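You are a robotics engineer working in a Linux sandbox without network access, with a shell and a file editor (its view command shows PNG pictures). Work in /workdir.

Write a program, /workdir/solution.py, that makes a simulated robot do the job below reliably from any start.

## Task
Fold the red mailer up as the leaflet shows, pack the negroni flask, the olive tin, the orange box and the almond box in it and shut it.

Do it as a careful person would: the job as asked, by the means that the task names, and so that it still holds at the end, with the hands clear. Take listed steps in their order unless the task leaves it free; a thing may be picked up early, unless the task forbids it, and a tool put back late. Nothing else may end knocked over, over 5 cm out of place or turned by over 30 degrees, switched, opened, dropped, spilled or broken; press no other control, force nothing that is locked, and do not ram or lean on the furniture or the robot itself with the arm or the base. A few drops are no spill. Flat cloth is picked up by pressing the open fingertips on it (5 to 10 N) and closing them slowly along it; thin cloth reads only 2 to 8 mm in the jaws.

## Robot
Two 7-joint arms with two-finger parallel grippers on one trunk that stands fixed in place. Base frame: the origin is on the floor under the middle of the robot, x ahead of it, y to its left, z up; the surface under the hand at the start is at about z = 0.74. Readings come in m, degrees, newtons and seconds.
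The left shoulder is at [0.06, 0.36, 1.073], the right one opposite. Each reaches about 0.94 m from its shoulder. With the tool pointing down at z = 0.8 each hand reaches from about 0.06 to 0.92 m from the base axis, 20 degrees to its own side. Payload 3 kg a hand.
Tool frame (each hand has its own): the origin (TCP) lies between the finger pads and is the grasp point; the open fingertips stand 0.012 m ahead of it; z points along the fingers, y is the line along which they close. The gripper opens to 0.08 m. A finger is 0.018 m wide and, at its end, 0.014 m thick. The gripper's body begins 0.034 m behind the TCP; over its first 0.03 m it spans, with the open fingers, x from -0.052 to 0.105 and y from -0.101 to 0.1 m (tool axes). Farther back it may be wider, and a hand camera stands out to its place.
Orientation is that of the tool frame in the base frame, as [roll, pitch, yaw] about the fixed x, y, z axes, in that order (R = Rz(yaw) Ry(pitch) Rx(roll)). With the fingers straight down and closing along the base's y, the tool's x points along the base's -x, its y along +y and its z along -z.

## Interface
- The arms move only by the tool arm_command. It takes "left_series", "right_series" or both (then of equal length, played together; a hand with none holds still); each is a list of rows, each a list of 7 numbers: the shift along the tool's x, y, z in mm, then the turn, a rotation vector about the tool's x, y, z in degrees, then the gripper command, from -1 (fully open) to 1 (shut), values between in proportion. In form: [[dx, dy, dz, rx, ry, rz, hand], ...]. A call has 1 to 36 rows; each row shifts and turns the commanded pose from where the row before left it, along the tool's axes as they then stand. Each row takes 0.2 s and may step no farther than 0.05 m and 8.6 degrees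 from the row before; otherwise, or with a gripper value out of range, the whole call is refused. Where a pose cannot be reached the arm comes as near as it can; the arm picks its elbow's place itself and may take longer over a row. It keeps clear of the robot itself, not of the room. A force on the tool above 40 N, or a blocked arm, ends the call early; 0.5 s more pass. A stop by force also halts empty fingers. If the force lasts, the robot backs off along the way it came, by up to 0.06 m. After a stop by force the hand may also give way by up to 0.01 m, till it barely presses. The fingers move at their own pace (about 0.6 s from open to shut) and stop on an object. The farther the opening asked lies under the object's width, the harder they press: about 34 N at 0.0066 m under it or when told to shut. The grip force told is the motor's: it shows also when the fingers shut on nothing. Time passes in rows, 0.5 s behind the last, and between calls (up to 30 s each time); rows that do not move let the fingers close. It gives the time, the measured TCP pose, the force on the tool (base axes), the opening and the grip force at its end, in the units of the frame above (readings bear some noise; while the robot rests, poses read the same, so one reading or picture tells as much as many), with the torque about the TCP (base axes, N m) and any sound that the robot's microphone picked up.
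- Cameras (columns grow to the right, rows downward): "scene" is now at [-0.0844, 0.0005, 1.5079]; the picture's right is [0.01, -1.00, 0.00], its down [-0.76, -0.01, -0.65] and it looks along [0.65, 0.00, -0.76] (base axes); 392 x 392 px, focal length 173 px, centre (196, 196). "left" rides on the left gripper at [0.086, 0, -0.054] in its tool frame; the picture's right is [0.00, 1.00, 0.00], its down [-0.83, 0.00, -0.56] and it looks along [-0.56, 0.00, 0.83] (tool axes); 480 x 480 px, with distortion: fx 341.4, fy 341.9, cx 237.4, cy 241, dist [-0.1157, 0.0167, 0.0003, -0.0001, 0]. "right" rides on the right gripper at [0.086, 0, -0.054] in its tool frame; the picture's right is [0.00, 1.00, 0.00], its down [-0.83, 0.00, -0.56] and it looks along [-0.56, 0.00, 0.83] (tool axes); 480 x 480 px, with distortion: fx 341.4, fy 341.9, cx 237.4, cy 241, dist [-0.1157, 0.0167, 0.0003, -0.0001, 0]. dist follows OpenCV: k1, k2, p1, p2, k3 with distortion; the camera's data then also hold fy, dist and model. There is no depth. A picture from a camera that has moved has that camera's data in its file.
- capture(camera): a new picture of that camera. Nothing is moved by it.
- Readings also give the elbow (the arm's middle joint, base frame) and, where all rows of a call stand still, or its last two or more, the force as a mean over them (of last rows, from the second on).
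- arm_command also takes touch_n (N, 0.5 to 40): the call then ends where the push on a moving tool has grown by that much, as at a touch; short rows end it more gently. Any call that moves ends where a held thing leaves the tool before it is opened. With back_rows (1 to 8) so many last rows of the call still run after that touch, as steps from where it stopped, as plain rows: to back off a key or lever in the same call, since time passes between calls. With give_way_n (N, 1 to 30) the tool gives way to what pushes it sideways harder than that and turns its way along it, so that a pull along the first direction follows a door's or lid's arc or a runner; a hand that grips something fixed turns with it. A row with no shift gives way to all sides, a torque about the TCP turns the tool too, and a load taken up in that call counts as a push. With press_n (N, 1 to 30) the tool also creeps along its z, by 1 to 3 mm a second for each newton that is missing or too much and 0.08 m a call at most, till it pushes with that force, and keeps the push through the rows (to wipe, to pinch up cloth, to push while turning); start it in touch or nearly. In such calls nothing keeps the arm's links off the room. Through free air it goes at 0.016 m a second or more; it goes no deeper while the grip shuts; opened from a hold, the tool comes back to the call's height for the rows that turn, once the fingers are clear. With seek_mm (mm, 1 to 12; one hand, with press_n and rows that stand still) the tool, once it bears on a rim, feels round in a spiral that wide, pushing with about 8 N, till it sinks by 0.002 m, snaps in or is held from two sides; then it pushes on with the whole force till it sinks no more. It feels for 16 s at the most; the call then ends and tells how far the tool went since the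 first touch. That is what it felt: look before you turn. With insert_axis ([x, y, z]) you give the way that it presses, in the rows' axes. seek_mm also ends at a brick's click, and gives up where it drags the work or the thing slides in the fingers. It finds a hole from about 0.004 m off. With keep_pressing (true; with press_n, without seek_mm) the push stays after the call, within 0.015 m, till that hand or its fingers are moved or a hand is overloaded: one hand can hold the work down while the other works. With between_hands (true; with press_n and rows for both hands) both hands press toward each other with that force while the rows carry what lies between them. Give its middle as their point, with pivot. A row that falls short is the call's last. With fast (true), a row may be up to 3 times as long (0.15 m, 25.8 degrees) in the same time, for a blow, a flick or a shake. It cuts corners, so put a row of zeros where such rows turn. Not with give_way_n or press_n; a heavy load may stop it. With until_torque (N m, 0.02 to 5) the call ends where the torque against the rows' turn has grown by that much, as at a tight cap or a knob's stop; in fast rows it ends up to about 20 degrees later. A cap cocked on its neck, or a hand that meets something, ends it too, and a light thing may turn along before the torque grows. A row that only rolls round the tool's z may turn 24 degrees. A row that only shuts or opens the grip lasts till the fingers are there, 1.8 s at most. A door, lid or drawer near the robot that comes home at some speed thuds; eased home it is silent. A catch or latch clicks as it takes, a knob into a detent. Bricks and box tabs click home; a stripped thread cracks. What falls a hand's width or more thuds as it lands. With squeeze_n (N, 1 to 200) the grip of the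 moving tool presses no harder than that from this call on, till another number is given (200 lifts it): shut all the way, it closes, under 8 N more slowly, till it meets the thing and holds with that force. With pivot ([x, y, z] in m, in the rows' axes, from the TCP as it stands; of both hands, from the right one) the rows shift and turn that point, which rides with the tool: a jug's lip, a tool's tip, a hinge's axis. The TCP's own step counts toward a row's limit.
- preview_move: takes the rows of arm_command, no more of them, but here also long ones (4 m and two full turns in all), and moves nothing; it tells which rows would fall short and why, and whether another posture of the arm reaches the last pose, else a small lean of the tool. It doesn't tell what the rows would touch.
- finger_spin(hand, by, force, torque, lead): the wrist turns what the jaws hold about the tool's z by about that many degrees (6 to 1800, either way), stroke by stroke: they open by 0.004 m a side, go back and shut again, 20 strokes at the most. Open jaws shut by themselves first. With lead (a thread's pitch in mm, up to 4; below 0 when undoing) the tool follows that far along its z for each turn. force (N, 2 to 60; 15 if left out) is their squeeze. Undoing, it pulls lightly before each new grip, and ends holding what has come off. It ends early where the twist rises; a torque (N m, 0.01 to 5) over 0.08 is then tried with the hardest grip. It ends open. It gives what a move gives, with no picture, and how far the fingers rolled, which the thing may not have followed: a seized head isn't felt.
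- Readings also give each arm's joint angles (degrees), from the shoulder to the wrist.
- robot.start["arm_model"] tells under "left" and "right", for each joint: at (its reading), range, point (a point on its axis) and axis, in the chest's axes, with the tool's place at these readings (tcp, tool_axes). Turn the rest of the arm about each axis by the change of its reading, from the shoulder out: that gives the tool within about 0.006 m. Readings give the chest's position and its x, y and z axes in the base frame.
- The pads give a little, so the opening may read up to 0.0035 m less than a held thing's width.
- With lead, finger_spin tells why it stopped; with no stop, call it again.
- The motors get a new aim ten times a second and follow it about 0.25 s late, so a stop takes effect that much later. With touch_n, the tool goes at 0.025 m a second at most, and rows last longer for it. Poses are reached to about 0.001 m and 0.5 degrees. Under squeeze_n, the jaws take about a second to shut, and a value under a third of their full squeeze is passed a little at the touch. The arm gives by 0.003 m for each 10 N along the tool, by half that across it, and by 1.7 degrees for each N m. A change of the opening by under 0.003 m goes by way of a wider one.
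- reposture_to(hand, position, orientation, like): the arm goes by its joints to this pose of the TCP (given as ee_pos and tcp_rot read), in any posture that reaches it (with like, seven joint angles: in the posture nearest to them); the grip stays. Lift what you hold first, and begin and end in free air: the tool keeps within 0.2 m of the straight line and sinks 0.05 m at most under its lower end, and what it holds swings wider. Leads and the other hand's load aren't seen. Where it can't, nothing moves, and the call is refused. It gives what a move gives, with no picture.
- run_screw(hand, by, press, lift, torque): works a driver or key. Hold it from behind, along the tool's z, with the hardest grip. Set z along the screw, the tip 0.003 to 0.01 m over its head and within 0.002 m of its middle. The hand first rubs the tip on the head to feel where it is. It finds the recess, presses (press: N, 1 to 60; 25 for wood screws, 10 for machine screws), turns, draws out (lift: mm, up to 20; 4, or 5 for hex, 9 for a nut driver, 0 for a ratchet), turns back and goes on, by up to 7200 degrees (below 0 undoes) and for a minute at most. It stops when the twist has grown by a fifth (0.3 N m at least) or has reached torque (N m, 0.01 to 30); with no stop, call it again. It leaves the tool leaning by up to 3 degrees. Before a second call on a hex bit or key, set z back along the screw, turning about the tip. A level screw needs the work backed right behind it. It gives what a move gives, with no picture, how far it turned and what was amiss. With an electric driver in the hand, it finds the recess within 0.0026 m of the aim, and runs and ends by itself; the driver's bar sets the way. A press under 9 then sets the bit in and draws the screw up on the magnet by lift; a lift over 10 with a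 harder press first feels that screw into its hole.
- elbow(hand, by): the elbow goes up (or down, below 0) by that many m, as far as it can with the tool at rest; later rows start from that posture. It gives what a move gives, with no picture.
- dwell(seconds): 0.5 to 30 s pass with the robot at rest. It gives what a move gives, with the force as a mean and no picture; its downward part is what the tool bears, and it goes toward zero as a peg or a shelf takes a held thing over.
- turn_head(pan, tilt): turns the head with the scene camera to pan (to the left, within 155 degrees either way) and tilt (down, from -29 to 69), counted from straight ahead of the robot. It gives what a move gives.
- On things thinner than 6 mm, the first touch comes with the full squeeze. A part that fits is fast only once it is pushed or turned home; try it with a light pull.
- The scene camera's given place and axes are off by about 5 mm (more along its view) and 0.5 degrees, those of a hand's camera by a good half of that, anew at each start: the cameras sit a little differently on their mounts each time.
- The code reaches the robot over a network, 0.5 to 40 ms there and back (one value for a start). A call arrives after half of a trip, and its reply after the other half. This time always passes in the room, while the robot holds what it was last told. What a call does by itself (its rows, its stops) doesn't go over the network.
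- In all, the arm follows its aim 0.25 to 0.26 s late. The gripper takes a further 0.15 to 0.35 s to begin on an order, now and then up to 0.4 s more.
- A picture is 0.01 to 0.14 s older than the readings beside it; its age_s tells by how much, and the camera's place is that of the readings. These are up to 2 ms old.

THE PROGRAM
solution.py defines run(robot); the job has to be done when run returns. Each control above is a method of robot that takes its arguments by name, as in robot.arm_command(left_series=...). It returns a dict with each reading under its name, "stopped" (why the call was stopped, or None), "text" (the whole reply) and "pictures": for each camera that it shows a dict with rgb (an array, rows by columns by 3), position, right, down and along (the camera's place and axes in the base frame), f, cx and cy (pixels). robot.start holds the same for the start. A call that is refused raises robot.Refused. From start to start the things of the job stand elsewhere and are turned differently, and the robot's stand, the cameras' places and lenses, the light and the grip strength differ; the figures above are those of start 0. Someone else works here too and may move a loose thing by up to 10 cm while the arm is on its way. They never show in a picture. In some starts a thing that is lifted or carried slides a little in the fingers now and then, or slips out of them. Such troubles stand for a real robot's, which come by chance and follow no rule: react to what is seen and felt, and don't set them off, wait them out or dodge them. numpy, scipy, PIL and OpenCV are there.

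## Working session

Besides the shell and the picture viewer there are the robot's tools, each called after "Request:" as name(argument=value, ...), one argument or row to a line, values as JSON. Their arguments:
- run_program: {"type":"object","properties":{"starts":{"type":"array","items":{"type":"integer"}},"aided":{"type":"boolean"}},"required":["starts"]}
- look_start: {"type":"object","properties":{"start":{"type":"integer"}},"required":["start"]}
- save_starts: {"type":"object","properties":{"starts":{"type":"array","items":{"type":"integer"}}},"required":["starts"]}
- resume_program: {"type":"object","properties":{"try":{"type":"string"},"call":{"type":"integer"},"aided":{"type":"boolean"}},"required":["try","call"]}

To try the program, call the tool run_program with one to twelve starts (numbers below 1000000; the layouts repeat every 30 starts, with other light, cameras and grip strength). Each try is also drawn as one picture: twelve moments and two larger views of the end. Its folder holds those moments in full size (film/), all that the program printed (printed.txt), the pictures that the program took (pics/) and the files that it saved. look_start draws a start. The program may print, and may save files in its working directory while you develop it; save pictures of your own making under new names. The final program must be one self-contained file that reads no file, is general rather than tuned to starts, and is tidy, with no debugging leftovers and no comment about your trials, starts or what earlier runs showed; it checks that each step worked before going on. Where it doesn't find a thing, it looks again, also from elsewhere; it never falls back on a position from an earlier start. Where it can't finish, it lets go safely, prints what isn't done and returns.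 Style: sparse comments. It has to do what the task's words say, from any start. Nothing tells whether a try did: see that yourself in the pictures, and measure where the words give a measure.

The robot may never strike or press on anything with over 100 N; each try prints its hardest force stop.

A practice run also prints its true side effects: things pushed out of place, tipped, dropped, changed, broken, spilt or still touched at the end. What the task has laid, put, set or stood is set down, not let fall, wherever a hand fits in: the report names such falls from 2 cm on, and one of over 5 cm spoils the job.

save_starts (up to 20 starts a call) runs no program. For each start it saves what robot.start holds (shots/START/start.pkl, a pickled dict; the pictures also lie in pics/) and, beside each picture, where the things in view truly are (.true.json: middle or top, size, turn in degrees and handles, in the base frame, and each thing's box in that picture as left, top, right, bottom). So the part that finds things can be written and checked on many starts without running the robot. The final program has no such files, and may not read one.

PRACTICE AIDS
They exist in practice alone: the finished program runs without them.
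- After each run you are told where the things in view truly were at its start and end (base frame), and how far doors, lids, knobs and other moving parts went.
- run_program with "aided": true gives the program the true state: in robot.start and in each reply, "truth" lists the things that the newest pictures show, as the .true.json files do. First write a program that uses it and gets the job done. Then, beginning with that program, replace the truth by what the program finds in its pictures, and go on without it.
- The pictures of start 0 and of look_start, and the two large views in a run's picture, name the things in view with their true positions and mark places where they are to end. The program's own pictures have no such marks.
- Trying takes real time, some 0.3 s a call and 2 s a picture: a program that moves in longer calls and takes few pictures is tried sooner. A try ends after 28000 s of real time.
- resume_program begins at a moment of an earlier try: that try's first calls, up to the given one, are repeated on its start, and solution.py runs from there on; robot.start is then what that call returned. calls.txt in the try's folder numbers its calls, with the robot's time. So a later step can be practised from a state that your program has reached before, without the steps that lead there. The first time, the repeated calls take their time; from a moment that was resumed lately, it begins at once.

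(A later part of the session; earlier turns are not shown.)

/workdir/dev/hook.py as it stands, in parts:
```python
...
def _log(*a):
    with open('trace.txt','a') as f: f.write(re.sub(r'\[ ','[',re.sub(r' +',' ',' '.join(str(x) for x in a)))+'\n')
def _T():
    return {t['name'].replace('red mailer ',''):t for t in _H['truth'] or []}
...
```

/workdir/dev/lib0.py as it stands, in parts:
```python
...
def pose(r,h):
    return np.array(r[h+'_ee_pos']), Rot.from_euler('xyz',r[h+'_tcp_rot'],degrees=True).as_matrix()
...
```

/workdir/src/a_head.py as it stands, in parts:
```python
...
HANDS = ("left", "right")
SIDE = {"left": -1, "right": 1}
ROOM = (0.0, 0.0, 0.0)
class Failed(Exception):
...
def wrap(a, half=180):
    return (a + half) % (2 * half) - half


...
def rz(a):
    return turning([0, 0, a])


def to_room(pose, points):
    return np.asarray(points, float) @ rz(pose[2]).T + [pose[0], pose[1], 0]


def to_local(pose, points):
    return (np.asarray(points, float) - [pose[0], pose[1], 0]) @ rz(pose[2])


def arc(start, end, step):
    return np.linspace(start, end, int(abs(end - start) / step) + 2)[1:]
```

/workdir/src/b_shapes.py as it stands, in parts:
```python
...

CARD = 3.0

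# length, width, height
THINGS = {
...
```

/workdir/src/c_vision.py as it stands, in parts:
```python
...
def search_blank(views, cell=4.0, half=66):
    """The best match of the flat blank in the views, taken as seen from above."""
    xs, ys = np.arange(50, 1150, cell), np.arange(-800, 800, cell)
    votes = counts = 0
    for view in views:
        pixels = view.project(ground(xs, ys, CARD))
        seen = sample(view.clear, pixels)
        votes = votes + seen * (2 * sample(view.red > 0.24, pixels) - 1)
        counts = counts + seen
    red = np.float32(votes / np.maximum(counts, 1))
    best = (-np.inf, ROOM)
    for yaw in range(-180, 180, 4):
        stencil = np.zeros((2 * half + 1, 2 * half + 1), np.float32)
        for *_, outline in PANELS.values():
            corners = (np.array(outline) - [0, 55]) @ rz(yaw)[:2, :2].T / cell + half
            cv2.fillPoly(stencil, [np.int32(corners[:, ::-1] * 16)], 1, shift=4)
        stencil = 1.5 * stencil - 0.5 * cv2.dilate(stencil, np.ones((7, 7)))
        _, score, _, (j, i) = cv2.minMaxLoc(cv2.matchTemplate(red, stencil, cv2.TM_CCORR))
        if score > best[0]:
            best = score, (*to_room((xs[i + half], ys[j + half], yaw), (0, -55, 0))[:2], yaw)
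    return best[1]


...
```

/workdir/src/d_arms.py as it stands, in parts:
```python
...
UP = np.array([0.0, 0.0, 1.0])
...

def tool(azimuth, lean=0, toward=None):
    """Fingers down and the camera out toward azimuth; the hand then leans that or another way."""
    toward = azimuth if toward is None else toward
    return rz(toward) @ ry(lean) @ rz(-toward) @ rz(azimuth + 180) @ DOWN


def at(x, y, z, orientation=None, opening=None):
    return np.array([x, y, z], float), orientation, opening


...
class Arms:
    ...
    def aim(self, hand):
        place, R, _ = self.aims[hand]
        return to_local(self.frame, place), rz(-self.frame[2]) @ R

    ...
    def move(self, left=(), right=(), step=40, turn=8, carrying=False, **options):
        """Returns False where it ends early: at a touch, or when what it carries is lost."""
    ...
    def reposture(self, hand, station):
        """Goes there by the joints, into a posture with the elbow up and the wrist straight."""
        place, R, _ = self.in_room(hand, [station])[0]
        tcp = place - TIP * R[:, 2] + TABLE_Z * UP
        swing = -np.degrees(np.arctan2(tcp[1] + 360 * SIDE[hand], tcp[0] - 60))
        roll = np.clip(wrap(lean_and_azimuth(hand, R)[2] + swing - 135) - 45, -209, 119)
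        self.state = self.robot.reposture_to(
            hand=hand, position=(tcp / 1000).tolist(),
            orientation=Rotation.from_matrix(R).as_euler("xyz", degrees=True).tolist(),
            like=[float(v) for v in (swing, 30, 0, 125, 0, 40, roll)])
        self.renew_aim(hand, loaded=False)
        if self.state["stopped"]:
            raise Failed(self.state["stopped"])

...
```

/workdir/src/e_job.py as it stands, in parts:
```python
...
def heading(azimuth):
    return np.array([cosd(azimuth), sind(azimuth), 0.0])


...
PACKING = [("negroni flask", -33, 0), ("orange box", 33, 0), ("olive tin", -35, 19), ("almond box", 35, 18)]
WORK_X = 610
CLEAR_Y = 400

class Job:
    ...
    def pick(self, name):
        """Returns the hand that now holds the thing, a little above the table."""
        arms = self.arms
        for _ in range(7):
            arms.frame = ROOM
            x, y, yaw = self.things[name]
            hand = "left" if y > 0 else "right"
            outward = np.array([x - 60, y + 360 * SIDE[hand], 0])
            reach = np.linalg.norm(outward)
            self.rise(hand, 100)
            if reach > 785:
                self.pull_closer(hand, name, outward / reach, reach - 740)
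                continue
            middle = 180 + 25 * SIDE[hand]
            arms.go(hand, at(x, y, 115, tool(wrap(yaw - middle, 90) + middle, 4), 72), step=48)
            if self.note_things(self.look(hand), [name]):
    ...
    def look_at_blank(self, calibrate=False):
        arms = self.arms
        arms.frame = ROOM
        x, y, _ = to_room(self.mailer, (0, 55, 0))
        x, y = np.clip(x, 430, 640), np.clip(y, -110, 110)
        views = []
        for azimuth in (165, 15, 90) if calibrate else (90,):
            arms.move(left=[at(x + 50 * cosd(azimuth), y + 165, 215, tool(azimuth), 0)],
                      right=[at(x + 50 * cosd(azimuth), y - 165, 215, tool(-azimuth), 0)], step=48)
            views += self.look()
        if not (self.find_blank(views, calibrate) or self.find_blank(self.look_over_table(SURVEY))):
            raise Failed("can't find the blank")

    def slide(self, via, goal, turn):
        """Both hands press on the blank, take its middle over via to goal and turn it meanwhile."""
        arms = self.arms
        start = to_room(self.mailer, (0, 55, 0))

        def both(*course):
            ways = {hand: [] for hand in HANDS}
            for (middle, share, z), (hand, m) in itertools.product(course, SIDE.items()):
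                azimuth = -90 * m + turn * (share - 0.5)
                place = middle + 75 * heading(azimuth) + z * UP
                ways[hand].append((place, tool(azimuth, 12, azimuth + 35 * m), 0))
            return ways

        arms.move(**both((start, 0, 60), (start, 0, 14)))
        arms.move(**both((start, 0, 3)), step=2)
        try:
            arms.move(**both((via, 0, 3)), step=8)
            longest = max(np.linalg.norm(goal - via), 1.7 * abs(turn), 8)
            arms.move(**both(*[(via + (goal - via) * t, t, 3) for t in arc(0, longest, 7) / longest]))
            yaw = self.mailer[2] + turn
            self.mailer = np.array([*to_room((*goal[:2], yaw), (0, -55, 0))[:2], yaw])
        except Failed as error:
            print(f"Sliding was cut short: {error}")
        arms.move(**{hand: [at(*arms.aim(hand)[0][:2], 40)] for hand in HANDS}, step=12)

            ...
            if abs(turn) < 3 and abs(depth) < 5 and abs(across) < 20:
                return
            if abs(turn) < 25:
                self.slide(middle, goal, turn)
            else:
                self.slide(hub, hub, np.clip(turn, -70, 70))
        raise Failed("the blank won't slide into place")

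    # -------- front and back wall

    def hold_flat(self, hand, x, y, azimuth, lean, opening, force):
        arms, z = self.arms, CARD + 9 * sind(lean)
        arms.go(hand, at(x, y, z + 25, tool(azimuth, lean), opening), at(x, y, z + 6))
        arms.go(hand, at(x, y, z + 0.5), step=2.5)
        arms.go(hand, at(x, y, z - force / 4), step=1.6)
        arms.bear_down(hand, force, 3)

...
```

```bash
cd /workdir && ls runs/024*/; grep -n "drag\|press\|end \|STOP" runs/024*/*.txt | cut -c1-330 | head -40; grep -n "drag\|press\|end \|STOP" runs/020*/*.txt | cut -c1-330 | head -12
```

```text
calls.txt
film
film.png
log.txt
pics
printed.txt
solution.py
state.pkl
runs/024_start11/log.txt:1:drag [482. -16.   0.] -97.0 left [-154.   -2.    0.] -83.0
runs/024_start11/log.txt:2:5 press l[491.5  43.2   5.5]F[-1.   0.4  3.8] r[582.4 -88.2   5.5]F[-1.  -0.2  3.3] box[482 -17   1] y-97 t0 
runs/024_start11/log.txt:3:6 end l[429.4  40.7   5.2]F[-0.5  1.8  5.2] r[336.6 -91.    5.3]F[1.7 0.4 5.6] box[389   3   1] y-137 t0 
runs/024_start11/log.txt:4:drag [389.   3.   0.] -137.0 left [-44.  12.   0.] -43.0
runs/024_start11/log.txt:5:11 press l[397.3  36.7   5.4]F[-0.3  0.   3.7] r[ 456.3 -111.8    5.8]F[0.5 1.2 3.5] box[389   3   1] y-137 t0 
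runs/024_start11/log.txt:6:12 end l[412.2  49.6   5.4]F[-1.4  0.6  4.9] r[ 355.1 -100.3    5.1]F[ 1.7 -1.5  5.7] box[384  25   1] y-160 t0 
runs/024_start11/log.txt:7:drag [383.  25.   0.] -160.0 left [-19.   2.   0.] -20.0
runs/024_start11/log.txt:8:17 press l[389.   51.9   5.9]F[0.8 0.4 2.5] r[ 416.2 -105.8    5.3]F[ 0.9 -0.6  4.3] box[383  25   1] y-160 t0 
runs/024_start11/log.txt:9:18 end l[396.8  53.5   5.7]F[-2.  -2.1  4.6] r[ 369.8 -104.2    5.4]F[ 1.3 -1.3  4.4] box[381  30   1] y-172 t0 
runs/024_start11/log.txt:10:drag [381.  30.   0.] -172.0 left [-6. -1.  0.] -8.0
runs/024_start11/log.txt:11:23 press l[384.1  54.8   5.5]F[0.6 0.4 4.2] r[ 393.9 -103.8    5.2]F[-1.4 -0.3  4.7] box[381  30   1] y-172 t0 
runs/024_start11/log.txt:12:24 end l[388.4  54.2   5.1]F[-1.8  0.   5.7] r[ 378.2 -105.4    5.6]F[ 1.  -0.3  2.9] box[383  30   1] y-177 t0 
runs/024_start11/log.txt:13:drag [383.  30.   0.] -177.0 left [-3. -0.  0.] -3.0
runs/024_start11/log.txt:14:29 press l[385.1  55.4   5.3]F[1.9 1.1 4.2] r[ 387.6 -105.     5.2]F[-0.7 -1.5  5.8] box[382  30   1] y-177 t0 
runs/024_start11/log.txt:15:30 end l[384.8  54.5   5.6]F[-0.5 -0.5  4.7] r[ 382.2 -105.6    5.3]F[ 2.1 -1.6  4.7] box[382  30   1] y-178 t0 
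runs/024_start11/log.txt:16:drag [381.  29.   0.] -179.0 left [1. 1. 0.] -1.0
runs/024_start11/log.txt:18:39 press l[  70.3 -139.9   59.5]F[-0.4  0.7 -0.5] r[-12.2  -0.9   7.3]F[-1.3 -2.1 21.9] box[ 0 -1  1] y-179 t0 
runs/024_start11/log.txt:47:95 end l[ 71.6 -84.2  42.1]F[ 0.6  0.6 -0.2] box[-9 68  1] y-168 t0 fw=54
runs/020_start11/log.txt:1:drag [482. -16.   0.] -97.0 left [-99.   7.   0.] 7.0
runs/020_start11/log.txt:2:5 press l[541.9  57.    5.6]F[-0.3 -0.1  3.5] r[ 531.4 -102.1    5.8]F[-1.1  1.3  2.8] box[482 -17   1] y-97 t0 
runs/020_start11/log.txt:3:6 end l[433.8  63.9   5.5]F[1.3 1.3 5.5] r[442.6 -97.4   5.5]F[0.9 0.1 4.2] box[405 -16   1] y-94 t0 
runs/020_start11/log.txt:4:drag [405. -16.   0.] -94.0 left [-22.   4.   0.] 4.0
runs/020_start11/log.txt:5:11 press l[462.3  60.3   5.4]F[-0.9  0.2  4.3] r[456.8 -99.5   5.9]F[-0.9  2.6  2.8] box[405 -16   1] y-94 t0 
runs/020_start11/log.txt:6:12 end l[435.3  64.1   5.5]F[1.1 1.8 4.9] r[440.4 -96.6   5.4]F[1.3 1.  3.8] box[389 -16   1] y-91 t0 
runs/020_start11/log.txt:7:drag [389. -16.   0.] -91.0 left [-6.  1.  0.] 1.0
runs/020_start11/log.txt:8:17 press l[445.   63.3   5.8]F[0.6 0.9 1.1] r[443.  -96.9   5.8]F[-0.3 -0.2  2.3] box[389 -16   1] y-91 t0 
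runs/020_start11/log.txt:9:18 end l[437.4  63.8   5.5]F[0.5 0.4 3.5] r[439.1 -95.7   5.7]F[-0.9 -2.   3.5] box[385 -16   1] y-91 t0 
runs/020_start11/log.txt:10:drag [385. -16.   0.] -91.0 left [-2.  1.  0.] 1.0
```

```bash
cd /workdir && cat > dev/x.py <<'E'

def _exp(self):
    arms=self.arms; arms.frame=ROOM
    for lean,off,z,w,n,opt in ((12,35,4.5,0,15,{}),(12,35,3,0,36,{}),(12,35,4.5,0,36,{}),(12,0,3.5,0,30,{}),(12,35,5.5,0,15,dict(press_n=5)),(12,35,5.5,0,30,dict(press_n=3))):
      for turn in (-60,60):
        self.robot.capture(camera='scene'); m=_T()['red mailer']; pose=(m['centre'][0]*1000,m['centre'][1]*1000,m['yaw'])
        start=to_room(pose,(0,55,0)); goal=np.array([540,-25,0])
        _log('== try',lean,off,z,w,n,opt,turn)
        def both(*course):
            ways = {hand: [] for hand in HANDS}
            for (middle, share, z), (hand, m) in itertools.product(course, SIDE.items()):
                azimuth = -90 * m + turn * (share - 0.5)
                ways[hand].append((middle + 75 * heading(azimuth) + z * UP, tool(azimuth, lean, azimuth + off * m), w))
            return ways
        arms.move(**both((start, 0, 14)))
        arms.move(**both((start, 0, z)), step=2)
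        try:
            arms.move(**both(*[(start + (goal - start) * t, t, z) for t in np.arange(1,n+1)/n]),**opt)
        except (Failed,self.robot.Refused) as e: _log('== ',str(e)[:100])
        arms.move(**{hand: [at(*arms.aim(hand)[0][:2], 14)] for hand in HANDS}, step=12)
Job.bring_to_edge=_exp
E
EXP=dev/x.py dev/b 2 068 2
```

```text
resume at call 62
```

Request:
resume_program(
  try="068_start11",
  call=62,
  aided=true,
)

```text
start 11: the program ran to its end; ended at 191 s after 61 calls; force stops 2, the hardest at 40 N; side effects: none; picture: runs/071_start11/film.png
truly, at the start (base frame, m): red mailer middle [0.482, -0.016, 0.741], turned -97.0 degrees; negroni flask middle [0.531, 0.361, 0.749], turned -60.0 degrees; red mailer inside top [0.486, -0.017, 0.743], turned -97.0 degrees; olive tin middle [0.663, 0.245, 0.749], turned -61.0 degrees; orange box middle [0.517, -0.364, 0.749], turned -146.0 degrees; almond box middle [0.693, -0.383, 0.75], turned -96.0 degrees; red mailer right back ear middle [0.554, -0.147, 0.741], turned to 0.0 degrees (shut 90.0, open 0.0); red mailer right lid wing middle [0.645, -0.145, 0.741], turned to 0.0 degrees (shut 90.0, open 0.0); red mailer left inner wall middle [0.505, 0.175, 0.741], turned to 0.0 degrees (shut 90.0, open 0.0); red mailer left wall top middle [0.501, 0.143, 0.741], turned to 0.0 degrees (shut 90.0, open 0.0); red mailer right inner wall middle [0.459, -0.208, 0.741], turned to 0.0 degrees (shut 90.0, open 0.0); red mailer right wall top middle [0.463, -0.176, 0.741], turned to 0.0 degrees (shut 90.0, open 0.0); red mailer left back ear middle [0.583, 0.093, 0.741], turned to 0.0 degrees (shut 90.0, open 0.0); red mailer right outer wall middle [0.467, -0.144, 0.741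], turned to -0.0 degrees (shut 90.0, open 0.0); red mailer left outer wall middle [0.497, 0.111, 0.741], turned to -0.0 degrees (shut 90.0, open 0.0); red mailer left lid wing middle [0.67, 0.07, 0.741], turned to 0.0 degrees (shut 90.0, open 0.0)
truly, at the end (base frame, m): red mailer middle [0.5, -0.034, 0.742], turned -74.0 degrees; negroni flask middle [0.535, 0.456, 0.749], turned 1.0 degrees; red mailer inside top [0.504, -0.033, 0.743], turned -74.0 degrees; olive tin middle [0.667, 0.454, 0.749], turned 1.0 degrees; orange box middle [0.441, -0.455, 0.749], turned -180.0 degrees; almond box middle [0.552, -0.455, 0.75], turned -180.0 degrees; red mailer right back ear middle [0.618, -0.126, 0.742], turned to 1.1 degrees (shut 90.0, open 0.0); red mailer left outer wall middle [0.465, 0.089, 0.742], turned to 0.0 degrees (shut 90.0, open 0.0); red mailer right outer wall middle [0.536, -0.157, 0.742], turned to 0.0 degrees (shut 90.0, open 0.0); red mailer left back ear middle [0.551, 0.107, 0.742], turned to 1.0 degrees (shut 90.0, open 0.0); red mailer back wall middle [0.586, -0.009, 0.741], turned to -0.0 degrees (shut 90.0, open 0.0); red mailer left wall top middle [0.456, 0.121, 0.742], turned to 0.0 degrees (shut 90.0, open 0.0); red mailer right wall top middle [0.545, -0.188, 0.742], turned to 0.0 degrees (shut 90.0, open 0.0); red mailer left front ear middle [0.383, 0.058, 0.742], turned to 0.0 degrees (shut 90.0, open 0.0); red mailer right lid wing middle [0.7, -0.09, 0.742], turned to 0.4 degrees (shut 90.0, open 0.0); red mailer left inner wall middle [0.447, 0.152, 0.742], turned to -0.0 degrees (shut 90.0, open 0.0)
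truly, parts that move: red mailer right back ear turns from 90 (shut) to 0 (open) degrees: 0 at the start, 0 to 1.3 on the way, 1.1 at the end; red mailer right lid wing turns from 90 (shut) to 0 (open) degrees: 0 at the start, 0 to 0.4 on the way, 0.4 at the end; red mailer left inner wall turns from 90 (shut) to 0 (open) degrees: 0 at the start, 0 to 0 on the way, -0 at the end; red mailer left wall top turns from 90 (shut) to 0 (open) degrees: 0 at the start, 0 to 0 on the way, 0 at the end; red mailer right inner wall turns from 90 (shut) to 0 (open) degrees: 0 at the start, 0 to 0 on the way, 0 at the end; red mailer right wall top turns from 90 (shut) to 0 (open) degrees: 0 at the start, 0 to 0 on the way, 0 at the end; red mailer left back ear turns from 90 (shut) to 0 (open) degrees: 0 at the start, 0 to 1.3 on the way, 1 at the end; red mailer right outer wall turns from 90 (shut) to 0 (open) degrees: -0 at the start, -0 to 0.5 on the way, 0 at the end
```

```bash
cd /workdir && dev/tr 071 | grep -v "1[23456]\]F" | cut -c1-110
```

```text
# runs/071_start11
== STEP 2 bring the blank to the table's edge call 63 real 1s robot 80s
== try 12 35 4.5 0 15 {} -60
66 - L[498 42 5]F[-1 1 4]w0 R[573 -88 6]F[0 0 1]w0 box[482 -16 0]-97t0 
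67 - L[506 45 6]F[0 0 0]w0 R[568 -91 7]F[1 0 2]w14 box[490 -12 0]-100t0 STOP stopped in row 4 (right hand): th
== stopped in row 4 (right hand): the force on the tool passed its limit at 40 N (the readings are from
== try 12 35 4.5 0 15 {} 60
71 - L[581 44 6]F[0 0 3]w0 R[506 -86 6]F[-1 -1 3]w0 box[489 -12 0]-100t0 
72 - L[504 41 5]F[2 0 3]w0 R[578 -91 5]F[0 -2 4]w0 box[496 -39 1]-70t0 
== try 12 35 3 0 36 {} -60
76 - L[511 45 5]F[-4 4 8]w0 R[586 -85 6]F[-2 -1 4]w0 box[497 -39 0]-70t0 
77 - L[577 42 5]F[-3 3 10]w0 R[504 -91 5]F[3 -2 6]w0 box[505 -10 0]-114t0 
== try 12 35 3 0 36 {} 60
81 - L[593 32 5]F[1 0 7]w0 R[518 -97 6]F[-1 -1 7]w0 box[505 -10 1]-114t0 
82 - L[503 40 5]F[2 -1 5]w0 R[578 -91 5]F[-2 -2 7]w0 box[489 -38 0]-75t0 
== try 12 35 4.5 0 36 {} -60
86 - L[504 41 6]F[-2 1 4]w0 R[581 -90 6]F[-1 0 4]w0 box[489 -38 0]-75t0 
87 - L[559 48 6]F[-1 -1 1]w0 R[523 -99 6]F[-1 0 2]w0 box[493 -14 1]-104t0 STOP stopped in row 28 (left hand): 
== stopped in row 28 (left hand): the force on the tool passed its limit at 40 N (the readings are from
== try 12 35 4.5 0 36 {} 60
91 - L[584 38 6]F[1 1 3]w0 R[508 -92 6]F[1 0 3]w0 box[493 -14 0]-104t0 
92 - L[502 41 5]F[2 1 6]w0 R[577 -91 5]F[-2 -2 6]w0 box[495 -42 0]-68t0 
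== try 12 0 3.5 0 30 {} -60
96 - L[509 44 5]F[-1 0 3]w0 R[583 -87 5]F[-2 1 5]w0 box[495 -42 0]-68t0 
97 - L[579 41 5]F[-1 1 4]w0 R[503 -90 5]F[2 -1 7]w0 box[489 -23 0]-90t0 
== try 12 0 3.5 0 30 {} 60
101 - L[581 41 5]F[0 0 4]w0 R[508 -88 5]F[-1 -1 4]w0 box[489 -23 0]-90t0 
102 - L[502 39 5]F[0 1 2]w0 R[579 -91 5]F[-2 -1 8]w0 box[500 -41 0]-71t0 
== try 12 35 5.5 0 15 {'press_n': 5} -60
106 - L[515 41 6]F[0 0 1]w0 R[589 -88 6]F[-1 0 3]w0 box[500 -41 1]-71t0 
107 - L[578 41 5]F[0 2 5]w0 R[502 -90 6]F[2 1 3]w0 box[503 -25 0]-98t0 
== try 12 35 5.5 0 15 {'press_n': 5} 60
111 - L[596 33 6]F[-1 0 2]w0 R[520 -97 6]F[1 0 0]w0 box[503 -25 1]-98t0 
112 - L[503 41 5]F[1 1 4]w0 R[577 -90 6]F[0 -2 4]w0 box[504 -35 0]-73t0 
== try 12 35 5.5 0 30 {'press_n': 3} -60
116 - L[518 47 6]F[0 -1 2]w0 R[594 -83 6]F[0 1 1]w0 box[503 -35 1]-73t0 
117 - L[577 41 6]F[0 2 2]w0 R[503 -89 6]F[1 -1 2]w0 box[500 -23 0]-99t0 
== try 12 35 5.5 0 30 {'press_n': 3} 60
121 - L[590 33 6]F[-2 1 2]w0 R[516 -97 6]F[-1 0 4]w0 box[500 -22 0]-99t0 
122 - L[502 40 6]F[0 -1 1]w0 R[578 -92 6]F[1 -2 1]w0 box[501 -34 0]-74t0 
== DONE call 123 real 203s robot 191s
```

```bash
cd /workdir && for r in 070 071; do paste -d'|' <(grep "^[0-9]" runs/$r*/trace.txt | awk '{print ($0 ~ /STOP/) ? "STOP" substr($0,index($0,"row"),20) : ""}') runs/$r*/joints.txt | grep -B1 "^STOP" | grep -v "^--"; done
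```

```text
|66 86s [ 28  33   8 133  10   4 -36] [  19   38    7  117   17   28 -110]
STOProw 2 (left hand): t|67 86s [ 26  33   9 132  10   4 -38] [  20   37    7  118   17   27 -109]
|71 92s [  7  43  22 112  -6  28 -91] [ 31  31   5 135  38   4 -63]
STOProw 13 (right hand):|72 95s [ 17  35  15 128   5  10 -56] [ 18  35   9 124  19  20 -94]
|76 100s [ 35  34   0 124  -1  22 -24] [ 26  38   1 116  -1  26 -92]
STOProw 4 (left hand): t|77 102s [ 32  34   2 123  -4  22 -32] [ 28  37   0 119   1  24 -85]
|81 108s [  9  44  22 110 -30  32 -69] [ 41  32  -8 130  12  20 -38]
STOProw 3 (right hand): |82 109s [  9  43  22 111 -29  31 -67] [ 40  32  -7 129  12  19 -40]
|96 131s [ 19  34  12 131 -12   5 -19] [  16   39   10  114   12   29 -106]
STOProw 4 (left hand): t|97 132s [ 13  36  17 130 -15   7 -27] [  17   38    9  118   14   25 -101]
|106 146s [ 34  34  -1 131 -17   4 -10] [  12   38   14  120    8   17 -106]
STOProw 14 (left hand): |107 149s [  3  41  24 121 -28  15 -57] [ 31  32   1 134  24   2 -66]
|111 153s [ -3  46  30 115 -30  21 -74] [ 42  32  -6 136  25   1 -48]
STOProw 13 (left hand): |112 156s [ 19  35  10 129 -22   6 -30] [ 16  34  11 128  10   9 -86]
|66 85s [ 22  33  13 130  15  13 -43] [  18   39    8  112    7   37 -101]
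STOProw 4 (right hand): |67 86s [ 19  34  14 128  12  15 -48] [ 18  38   8 114   9  35 -96]
|86 120s [ 19  34  15 129  11  13 -40] [  17   40    9  110    6   38 -101]
STOProw 28 (left hand): |87 126s [ 11  41  19 113  -2  32 -76] [ 20  32   8 128  22  20 -70]
```

```bash
cd /workdir && cat > dev/x.py <<'E'

def _exp(self):
    arms=self.arms; arms.frame=ROOM
    for lean,off,z,w,n,r,opt in ((0,0,1,0,20,128,{}),(12,35,3,0,24,128,{}),(12,35,5,0,24,128,dict(press_n=8)),(0,0,2.5,0,24,128,dict(press_n=5)),(25,0,5,0,24,128,dict(press_n=8)),(25,90,7,0,24,128,dict(press_n=8))):
      for turn in (-40,40):
        self.robot.capture(camera='scene'); m=_T()['red mailer']; pose=(m['centre'][0]*1000,m['centre'][1]*1000,m['yaw'])
        start=to_room(pose,(0,0,0)); goal=np.array([520,-25,0])
        _log('== try',lean,off,z,w,n,r,opt,turn)
        def both(*course):
            ways = {hand: [] for hand in HANDS}
            for (middle, share, z), (hand, m) in itertools.product(course, SIDE.items()):
                azimuth = pose[2]+90-90 * m + turn * share
                ways[hand].append((middle + r * heading(azimuth) + z * UP, tool(azimuth, lean, azimuth + off * m), w))
            return ways
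        arms.move(**both((start, 0, 16)))
        arms.move(**both((start, 0, z)), step=2)
        try:
            arms.move(**both(*[(start + (goal - start) * t, t, z) for t in np.arange(1,n+1)/n]),**opt)
        except (Failed,self.robot.Refused) as e: _log('== ',arms.state['text'][:700].replace('\n',' | '))
        arms.move(**{hand: [at(*arms.aim(hand)[0][:2], 16)] for hand in HANDS}, step=12)
Job.bring_to_edge=_exp
E
EXP=dev/x.py dev/b 2 068 2
```

```text
resume at call 62
```

Request:
resume_program(
  try="068_start11",
  call=62,
  aided=true,
)

```text
start 11: the program ran to its end; ended at 190 s after 61 calls; force stops 0; side effects: none; picture: runs/072_start11/film.png
truly, at the start (base frame, m): red mailer middle [0.482, -0.016, 0.741], turned -97.0 degrees; negroni flask middle [0.531, 0.361, 0.749], turned -60.0 degrees; red mailer inside top [0.486, -0.017, 0.743], turned -97.0 degrees; olive tin middle [0.663, 0.245, 0.749], turned -61.0 degrees; orange box middle [0.517, -0.364, 0.749], turned -146.0 degrees; almond box middle [0.693, -0.383, 0.75], turned -96.0 degrees; red mailer right back ear middle [0.554, -0.147, 0.741], turned to 0.0 degrees (shut 90.0, open 0.0); red mailer right lid wing middle [0.645, -0.145, 0.741], turned to 0.0 degrees (shut 90.0, open 0.0); red mailer left inner wall middle [0.505, 0.175, 0.741], turned to 0.0 degrees (shut 90.0, open 0.0); red mailer left wall top middle [0.501, 0.143, 0.741], turned to 0.0 degrees (shut 90.0, open 0.0); red mailer right inner wall middle [0.459, -0.208, 0.741], turned to 0.0 degrees (shut 90.0, open 0.0); red mailer right wall top middle [0.463, -0.176, 0.741], turned to 0.0 degrees (shut 90.0, open 0.0); red mailer left back ear middle [0.583, 0.093, 0.741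], turned to 0.0 degrees (shut 90.0, open 0.0); red mailer right outer wall middle [0.467, -0.144, 0.741], turned to -0.0 degrees (shut 90.0, open 0.0); red mailer left outer wall middle [0.497, 0.111, 0.741], turned to -0.0 degrees (shut 90.0, open 0.0); red mailer left lid wing middle [0.67, 0.07, 0.741], turned to 0.0 degrees (shut 90.0, open 0.0)
truly, at the end (base frame, m): red mailer middle [0.529, -0.022, 0.742], turned -97.0 degrees; negroni flask middle [0.535, 0.456, 0.749], turned 1.0 degrees; red mailer inside top [0.533, -0.023, 0.743], turned -97.0 degrees; olive tin middle [0.667, 0.454, 0.749], turned 1.0 degrees; orange box middle [0.441, -0.455, 0.749], turned -180.0 degrees; almond box middle [0.552, -0.455, 0.75], turned -180.0 degrees; red mailer right outer wall middle [0.512, -0.149, 0.742], turned to -0.0 degrees (shut 90.0, open 0.0); red mailer left outer wall middle [0.546, 0.105, 0.742], turned to 0.0 degrees (shut 90.0, open 0.0); red mailer right wall top middle [0.508, -0.182, 0.742], turned to 1.2 degrees (shut 90.0, open 0.0); red mailer right inner wall middle [0.504, -0.214, 0.742], turned to -0.0 degrees (shut 90.0, open 0.0); red mailer left front ear middle [0.458, 0.109, 0.742], turned to 0.1 degrees (shut 90.0, open 0.0); red mailer left inner wall middle [0.554, 0.169, 0.742], turned to -0.0 degrees (shut 90.0, open 0.0); red mailer right back ear middle [0.6, -0.154, 0.742], turned to 0.1 degrees (shut 90.0, open 0.0); red mailer right front ear middle [0.427, -0.131, 0.742], turned to 0.1 degrees (shut 90.0, open 0.0); red mailer front wall middle [0.442, -0.011, 0.742], turned to 0.1 degrees (shut 90.0, open 0.0); red mailer back wall middle [0.617, -0.034, 0.742], turned to 0.0 degrees (shut 90.0, open 0.0)
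truly, parts that move: red mailer right back ear turns from 90 (shut) to 0 (open) degrees: 0 at the start, 0 to 0.1 on the way, 0.1 at the end; red mailer right lid wing turns from 90 (shut) to 0 (open) degrees: 0 at the start, 0 to 0 on the way, 0 at the end; red mailer left inner wall turns from 90 (shut) to 0 (open) degrees: 0 at the start, 0 to 0 on the way, -0 at the end; red mailer left wall top turns from 90 (shut) to 0 (open) degrees: 0 at the start, 0 to 0 on the way, 0 at the end; red mailer right inner wall turns from 90 (shut) to 0 (open) degrees: 0 at the start, 0 to 0 on the way, -0 at the end; red mailer right wall top turns from 90 (shut) to 0 (open) degrees: 0 at the start, 0 to 1.2 on the way, 1.2 at the end; red mailer left back ear turns from 90 (shut) to 0 (open) degrees: 0 at the start, 0 to 0.1 on the way, 0.1 at the end; red mailer right outer wall turns from 90 (shut) to 0 (open) degrees: -0 at the start, -0 to -0 on the way, -0 at the end
```

```bash
cd /workdir && dev/tr 072 | grep -v " 1[345678]\]F" | sed 's/STOP.*/STOP/' | cut -c1-600
```

```text
# runs/072_start11
== STEP 2 bring the blank to the table's edge call 63 real 1s robot 80s
== try 0 0 1 0 20 128 {} -40
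66 - L[497 111 3]F[-2 2 7]w0 R[464 -144 3]F[-1 -1 5]w0 box[482 -16 0]-97t0 
67 - L[613 61 3]F[-1 1 6]w0 R[426 -114 3]F[2 -2 7]w0 box[517 -21 0]-128t0 
== try 0 0 1 0 20 128 {} 40
71 - L[595 80 3]F[-2 2 5]w0 R[438 -122 3]F[-2 -1 6]w0 box[517 -21 0]-128t0 
72 - L[517 103 3]F[2 1 6]w0 R[524 -153 3]F[-2 -1 6]w0 box[511 -24 0]-98t0 
== try 12 35 3 0 24 128 {} -40
76 - L[531 103 5]F[-2 2 6]w0 R[493 -150 5]F[-1 0 3]w0 box[511 -24 0]-98t0 
77 - L[616 63 5]F[0 3 8]w0 R[425 -111 5]F[0 -2 8]w0 box[521 -25 0]-134t0 
== try 12 35 3 0 24 128 {} 40
81 - L[609 68 5]F[-3 2 6]w0 R[432 -115 5]F[0 0 5]w0 box[520 -25 0]-134t0 
82 - L[531 103 5]F[3 0 5]w0 R[512 -152 5]F[-3 0 9]w0 box[522 -24 0]-98t0 
== try 12 35 5 0 24 128 {'press_n': 8} -40
86 - L[540 103 6]F[0 1 2]w0 R[504 -152 6]F[-1 -1 3]w0 box[522 -24 0]-98t0 
87 - L[615 62 5]F[-2 4 11]w0 R[425 -110 5]F[1 -2 5]w0 box[523 -25 0]-134t0 
== try 12 35 5 0 24 128 {'press_n': 8} 40
91 - L[610 67 6]F[0 -2 1]w0 R[434 -116 6]F[0 1 3]w0 box[522 -25 0]-134t0 
92 - L[532 103 5]F[3 0 8]w0 R[512 -152 5]F[-5 0 9]w0 box[524 -24 0]-98t0 
== try 0 0 2.5 0 24 128 {'press_n': 5} -40
96 - L[538 104 3]F[0 0 0]w0 R[508 -152 3]F[-1 0 2]w0 box[523 -24 0]-97t0 
97 - L[613 63 3]F[0 3 6]w0 R[427 -113 3]F[1 -2 4]w0 box[522 -23 0]-128t0 
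== try 0 0 2.5 0 24 128 {'press_n': 5} 40
101 - L[600 77 3]F[0 -1 1]w0 R[443 -125 4]F[0 -1 0]w0 box[522 -24 1]-128t0 
102 - L[516 104 3]F[1 2 6]w0 R[525 -153 3]F[-1 -1 5]w0 box[515 -24 0]-99t0 
== try 25 0 5 0 24 128 {'press_n': 8} -40
106 - L[534 101 7]F[-2 0 4]w0 R[495 -150 7]F[-2 0 8]w0 box[515 -24 0]-99t0 
107 - L[616 58 7]F[-1 3 6]w0 R[424 -108 7]F[3 -4 9]w0 box[522 -25 1]-132t0 
== try 25 0 5 0 24 128 {'press_n': 8} 40
111 - L[609 67 7]F[-1 0 4]w0 R[434 -119 7]F[1 0 4]w0 box[522 -25 0]-133t0 
112 - L[528 101 7]F[2 1 8]w0 R[511 -154 7]F[-3 1 10]w0 box[522 -24 0]-99t0 
== try 25 90 7 0 24 128 {'press_n': 8} -40
116 - L[541 103 8]F[-1 1 5]w0 R[500 -151 8]F[-3 -3 6]w0 box[522 -24 0]-99t0 
117 - L[615 60 7]F[-3 4 14]w0 R[423 -110 8]F[2 -2 5]w0 box[527 -33 0]-132t0 
== try 25 90 7 0 24 128 {'press_n': 8} 40
121 - L[613 61 9]F[0 -1 0]w0 R[441 -127 8]F[-2 0 4]w0 box[527 -34 0]-132t0 
122 - L[525 103 8]F[2 0 4]w0 R[514 -149 7]F[-5 0 13]w0 box[529 -22 0]-98t0 
== DONE call 123 real 217s robot 190s
```

```bash
cd /workdir && python3 - <<'E'
p='/workdir/src/e_job.py'; s=open(p).read()
a=s.index("    def slide(self"); b=s.index("    # -------- front and back wall")
s=s[:a]+'''    def press_points(self, turn):
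        """Two spots for the hands, from the blank's middle, and how much of the turn they allow."""
        choices = []
        for pair in PRESS_PAIRS + [pair[::-1] for pair in PRESS_PAIRS]:
            spots = to_room(self.mailer, pair)
            skew = wrap(np.degrees(np.arctan2(*(spots[0] - spots[1])[1::-1])) - 90)
            stroke = np.clip(skew + turn, -50, 50) - skew
            reach = max(np.linalg.norm(spot - shoulder(hand)) for hand, spot in zip(HANDS, spots))
            cost = abs(turn - stroke) + 0.1 * abs(skew) + 20 * max(abs(skew) - 55, reach - 790, 0)
            choices.append((cost, spots - to_room(self.mailer, MIDDLE), skew, stroke))
        return min(choices, key=lambda choice: choice[0])[1:]

    def slide(self, via, goal, turn):
        """Both hands press on the blank, take its middle over via to goal and turn it meanwhile."""
        arms, start = self.arms, to_room(self.mailer, MIDDLE)
        spots, skew, turn = self.press_points(turn)

        def both(*course):
            ways = {hand: [] for hand in HANDS}
            for (middle, share, z), (hand, spot) in itertools.product(course, zip(HANDS, spots)):
                azimuth = skew + turn * share - 90 * SIDE[hand]
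                place = middle + rz(turn * share) @ spot - 5 * heading(azimuth) + z * UP
                ways[hand].append((place, tool(azimuth, 12, azimuth + 35 * SIDE[hand]), 0))
            return ways

        arms.move(**both((start, 0, 60), (start, 0, 14)))
        arms.move(**both((start, 0, 3)), step=2)
        try:
            arms.move(**both((via, 0, 3)), step=7)
            longest = max(np.linalg.norm(goal - via), 2.5 * abs(turn), 8)
            arms.move(**both(*[(via + (goal - via) * t, t, 3) for t in arc(0, longest, 6) / longest]))
            yaw = self.mailer[2] + turn
            self.mailer = np.array([*to_room((*goal[:2], yaw), -MIDDLE)[:2], yaw])
        except Failed as error:
            print(f"Sliding was cut short: {error}")
        arms.move(**{hand: [at(*arms.aim(hand)[0][:2], 40)] for hand in HANDS}, step=12)

    def bring_to_edge(self):
        yaw = self.edge[2] + 180
        hub = to_room(self.edge, (max(150, 530 - self.edge[0]), -25, 0))
        goal = to_room(self.edge, (50, -25, 0))
        calibrated = False
        for _ in range(10):
            central = np.linalg.norm(to_room(self.mailer, MIDDLE) - hub) < 110
            self.look_at_blank(calibrate=central and not calibrated)
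            calibrated |= central
            middle, turn = to_room(self.mailer, MIDDLE), wrap(yaw - self.mailer[2])
            depth, across, _ = to_local(self.edge, middle) - to_local(self.edge, goal)
            if abs(turn) < 3 and abs(depth) < 5 and abs(across) < 20:
                return
            if abs(turn) < 25 and calibrated:
                self.slide(middle, middle + 1.08 * (goal - middle), 1.08 * turn)
            else:
                self.slide(hub, hub, turn)
        raise Failed("the blank won't slide into place")

'''+s[b:]
s=s.replace("WORK_X = 610\n","PRESS_PAIRS = [[(-128, 0, 0), (128, 0, 0)], [(-40, -88, 0), (-40, 175, 0)]]\nWORK_X = 610\n")
s=s.replace("x, y, _ = to_room(self.mailer, (0, 55, 0))","x, y, _ = to_room(self.mailer, MIDDLE)")
s=s.replace("outward = np.array([x - 60, y + 360 * SIDE[hand], 0])","outward = [x, y, 0] - shoulder(hand)")
open(p,'w').write(s)
p='/workdir/src/b_shapes.py'; s=open(p).read()
s=s.replace("CARD = 3.0\n","CARD = 3.0\nMIDDLE = np.array([0.0, 55.0, 0.0])  # of the flat blank\n")
open(p,'w').write(s)
p='/workdir/src/c_vision.py'; s=open(p).read()
s=s.replace("(np.array(outline) - [0, 55])","(np.array(outline) - MIDDLE[:2])").replace("yaw), (0, -55, 0))[:2]","yaw), -MIDDLE)[:2]")
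open(p,'w').write(s)
p='/workdir/src/d_arms.py'; s=open(p).read()
s=s.replace('''def tool(azimuth''','''def shoulder(hand):
    return np.array([60.0, -360.0 * SIDE[hand], 0.0])


def tool(azimuth''')
s=s.replace("swing = -np.degrees(np.arctan2(tcp[1] + 360 * SIDE[hand], tcp[0] - 60))","swing = -np.degrees(np.arctan2(*(tcp - shoulder(hand))[1::-1]))")
open(p,'w').write(s)
E
dev/b 9 069 5
```

```text
resume at call 176
```

```bash
cd /workdir && tail -2 runs/069*/calls.txt
```

```text
175 245.7 s capture
176 245.8 s capture
```

Request:
resume_program(
  try="069_start11",
  call=176,
  aided=true,
)

```text
start 11: the program ran to its end; ended at 261 s after 14 calls; force stops 3, the hardest at 40 N; side effects: none; picture: runs/073_start11/film.png
truly, at the start (base frame, m): red mailer middle [0.482, -0.016, 0.741], turned -97.0 degrees; negroni flask middle [0.531, 0.361, 0.749], turned -60.0 degrees; red mailer inside top [0.486, -0.017, 0.743], turned -97.0 degrees; olive tin middle [0.663, 0.245, 0.749], turned -61.0 degrees; orange box middle [0.517, -0.364, 0.749], turned -146.0 degrees; almond box middle [0.693, -0.383, 0.75], turned -96.0 degrees; red mailer right back ear middle [0.554, -0.147, 0.741], turned to 0.0 degrees (shut 90.0, open 0.0); red mailer right lid wing middle [0.645, -0.145, 0.741], turned to 0.0 degrees (shut 90.0, open 0.0); red mailer left inner wall middle [0.505, 0.175, 0.741], turned to 0.0 degrees (shut 90.0, open 0.0); red mailer left wall top middle [0.501, 0.143, 0.741], turned to 0.0 degrees (shut 90.0, open 0.0); red mailer right inner wall middle [0.459, -0.208, 0.741], turned to 0.0 degrees (shut 90.0, open 0.0); red mailer right wall top middle [0.463, -0.176, 0.741], turned to 0.0 degrees (shut 90.0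, open 0.0); red mailer left back ear middle [0.583, 0.093, 0.741], turned to 0.0 degrees (shut 90.0, open 0.0); red mailer right outer wall middle [0.467, -0.144, 0.741], turned to -0.0 degrees (shut 90.0, open 0.0); red mailer left outer wall middle [0.497, 0.111, 0.741], turned to -0.0 degrees (shut 90.0, open 0.0); red mailer left lid wing middle [0.67, 0.07, 0.741], turned to 0.0 degrees (shut 90.0, open 0.0)
truly, at the end (base frame, m): red mailer middle [0.388, 0.013, 0.742], turned 176.0 degrees; negroni flask middle [0.535, 0.456, 0.749], turned 1.0 degrees; red mailer inside top [0.388, 0.009, 0.743], turned 176.0 degrees; olive tin middle [0.667, 0.454, 0.749], turned 1.0 degrees; orange box middle [0.441, -0.455, 0.749], turned -180.0 degrees; almond box middle [0.552, -0.455, 0.75], turned -180.0 degrees; red mailer left front ear middle [0.514, 0.092, 0.742], turned to 0.3 degrees (shut 90.0, open 0.0); red mailer front wall middle [0.394, 0.101, 0.742], turned to 0.0 degrees (shut 90.0, open 0.0); red mailer left outer wall middle [0.516, 0.005, 0.742], turned to 0.0 degrees (shut 90.0, open 0.0); red mailer left wall top middle [0.549, 0.003, 0.742], turned to 0.0 degrees (shut 90.0, open 0.0); red mailer left inner wall middle [0.581, 0.001, 0.742], turned to 0.0 degrees (shut 90.0, open 0.0); red mailer left back ear middle [0.503, -0.082, 0.742], turned to 1.1 degrees (shut 90.0, open 0.0); red mailer right front ear middle [0.276, 0.108, 0.729], turned to -27.8 degrees (shut 90.0, open 0.0); red mailer back wall middle [0.382, -0.075, 0.742], turned to -0.0 degrees (shut 90.0, open 0.0); red mailer right outer wall middle [0.26, 0.021, 0.741], turned to -0.7 degrees (shut 90.0, open 0.0); red mailer tuck flap middle [0.371, -0.245, 0.742], turned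 to 0.5 degrees (shut 90.0, open 0.0)
truly, parts that move: red mailer right back ear turns from 90 (shut) to 0 (open) degrees: 0 at the start, 0 to 0.8 on the way, 0.8 at the end; red mailer right lid wing turns from 90 (shut) to 0 (open) degrees: 0 at the start, 0 to 0.9 on the way, 0.8 at the end; red mailer left inner wall turns from 90 (shut) to 0 (open) degrees: 0 at the start, 0 to 0 on the way, 0 at the end; red mailer left wall top turns from 90 (shut) to 0 (open) degrees: 0 at the start, 0 to 0 on the way, 0 at the end; red mailer right inner wall turns from 90 (shut) to 0 (open) degrees: 0 at the start, 0 to 0 on the way, -0 at the end; red mailer right wall top turns from 90 (shut) to 0 (open) degrees: 0 at the start, 0 to 0 on the way, 0 at the end; red mailer left back ear turns from 90 (shut) to 0 (open) degrees: 0 at the start, 0 to 1.3 on the way, 1.1 at the end; red mailer right outer wall turns from 90 (shut) to 0 (open) degrees: -0 at the start, -0.7 to 0.1 on the way, -0.7 at the end
FAILED fold the right side the right hand fell short of its aim
```

```bash
cd /workdir && dev/tr 073 | cut -c1-200
```

```text
# runs/073_start11
== STEP 5 fold the right side call 177 real 191s robot 242s
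178 pinch_front:950 L[-84 -63 78]F[0 1 0]w40 box[38 115 1]-3t0 rfe=-28 
179 pinch_front:951 L[-66 -61 28]F[0 0 0]w40 box[38 115 1]-3t0 
180 pinch_front:952 L[-65 -60 27]F[0 1 0]w13 box[38 115 1]-3t0 
181 pinch_front:953 L[-65 -60 27]F[1 0 0]w0 box[38 115 1]-3t0 
182 pinch_front:954 L[-65 -60 27]F[1 -1 0]w0 box[38 115 1]-3t0 
183 take_hold:1028 R[-56 427 219]F[0 0 0]w0 box[38 115 1]-3t0 
== FAILED the right hand fell short of its aim
187 let_go:1251 L[494 186 27]F[0 0 -1]w20 box[388 13 1]+176t0 
188 let_go:1253 L[524 185 111]F[0 1 1]w20 box[388 13 1]+176t0 
189 let_go:1251 R[478 -300 219]F[0 -1 0]w20 box[388 13 1]+176t0 
190 let_go:1253 R[475 -281 309]F[-1 0 -1]w20 box[388 13 1]+176t0 
```

```bash
cd /workdir && dev/b 9; nproc
```

```text
2
```

Request:
run_program(
  starts=[11],
  aided=true,
)

```text
start 11: the program ran to its end; ended at 215 s after 155 calls; force stops 0; side effects: none; picture: runs/074_start11/film.png
truly, at the start (base frame, m): red mailer middle [0.482, -0.016, 0.741], turned -97.0 degrees; negroni flask middle [0.531, 0.361, 0.749], turned -60.0 degrees; red mailer inside top [0.486, -0.017, 0.743], turned -97.0 degrees; olive tin middle [0.663, 0.245, 0.749], turned -61.0 degrees; orange box middle [0.517, -0.364, 0.749], turned -146.0 degrees; almond box middle [0.693, -0.383, 0.75], turned -96.0 degrees; red mailer right back ear middle [0.554, -0.147, 0.741], turned to 0.0 degrees (shut 90.0, open 0.0); red mailer right lid wing middle [0.645, -0.145, 0.741], turned to 0.0 degrees (shut 90.0, open 0.0); red mailer left inner wall middle [0.505, 0.175, 0.741], turned to 0.0 degrees (shut 90.0, open 0.0); red mailer left wall top middle [0.501, 0.143, 0.741], turned to 0.0 degrees (shut 90.0, open 0.0); red mailer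 right inner wall middle [0.459, -0.208, 0.741], turned to 0.0 degrees (shut 90.0, open 0.0); red mailer right wall top middle [0.463, -0.176, 0.741], turned to 0.0 degrees (shut 90.0, open 0.0); red mailer left back ear middle [0.583, 0.093, 0.741], turned to 0.0 degrees (shut 90.0, open 0.0); red mailer right outer wall middle [0.467, -0.144, 0.741], turned to -0.0 degrees (shut 90.0, open 0.0); red mailer left outer wall middle [0.497, 0.111, 0.741], turned to -0.0 degrees (shut 90.0, open 0.0); red mailer left lid wing middle [0.67, 0.07, 0.741], turned to 0.0 degrees (shut 90.0, open 0.0)
truly, at the end (base frame, m): red mailer middle [0.384, 0.03, 0.742], turned 180.0 degrees; negroni flask middle [0.533, 0.456, 0.749], turned 1.0 degrees; red mailer inside top [0.384, 0.026, 0.743], turned 180.0 degrees; olive tin middle [0.666, 0.454, 0.749], turned 1.0 degrees; orange box middle [0.432, -0.454, 0.749], turned -180.0 degrees; almond box middle [0.55, -0.455, 0.75], turned -180.0 degrees; red mailer lid middle [0.384, -0.145, 0.741], turned to 0.0 degrees (shut 90.0, open 0.0); red mailer front wall middle [0.385, 0.118, 0.741], turned to 0.0 degrees (shut 90.0, open 0.0); red mailer left lid wing middle [0.492, -0.147, 0.742], turned to 0.2 degrees (shut 90.0, open 0.0); red mailer left front ear middle [0.506, 0.117, 0.742], turned to 0.1 degrees (shut 90.0, open 0.0); red mailer tuck flap middle [0.383, -0.229, 0.742], turned to 0.3 degrees (shut 90.0, open 0.0); red mailer back wall middle [0.384, -0.059, 0.742], turned to -0.1 degrees (shut 90.0, open 0.0); red mailer left back ear middle [0.505, -0.058, 0.742], turned to 0.2 degrees (shut 90.0, open 0.0); red mailer left outer wall middle [0.512, 0.03, 0.742], turned to 0.0 degrees (shut 90.0, open 0.0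); red mailer left wall top middle [0.545, 0.029, 0.742], turned to 0.3 degrees (shut 90.0, open 0.0); red mailer right lid wing middle [0.275, -0.146, 0.742], turned to 0.3 degrees (shut 90.0, open 0.0)
truly, parts that move: red mailer right back ear turns from 90 (shut) to 0 (open) degrees: 0 at the start, 0 to 0.2 on the way, 0.2 at the end; red mailer right lid wing turns from 90 (shut) to 0 (open) degrees: 0 at the start, 0 to 0.3 on the way, 0.3 at the end; red mailer left inner wall turns from 90 (shut) to 0 (open) degrees: 0 at the start, 0 to 0 on the way, -0 at the end; red mailer left wall top turns from 90 (shut) to 0 (open) degrees: 0 at the start, 0 to 0.3 on the way, 0.3 at the end; red mailer right inner wall turns from 90 (shut) to 0 (open) degrees: 0 at the start, 0 to 0 on the way, -0 at the end; red mailer right wall top turns from 90 (shut) to 0 (open) degrees: 0 at the start, 0 to 0.3 on the way, 0.3 at the end; red mailer left back ear turns from 90 (shut) to 0 (open) degrees: 0 at the start, 0 to 0.2 on the way, 0.2 at the end; red mailer right outer wall turns from 90 (shut) to 0 (open) degrees: -0 at the start, -0 to -0 on the way, -0 at the end
FAILED bring the blank to the table's edge the blank won't slide into place
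```

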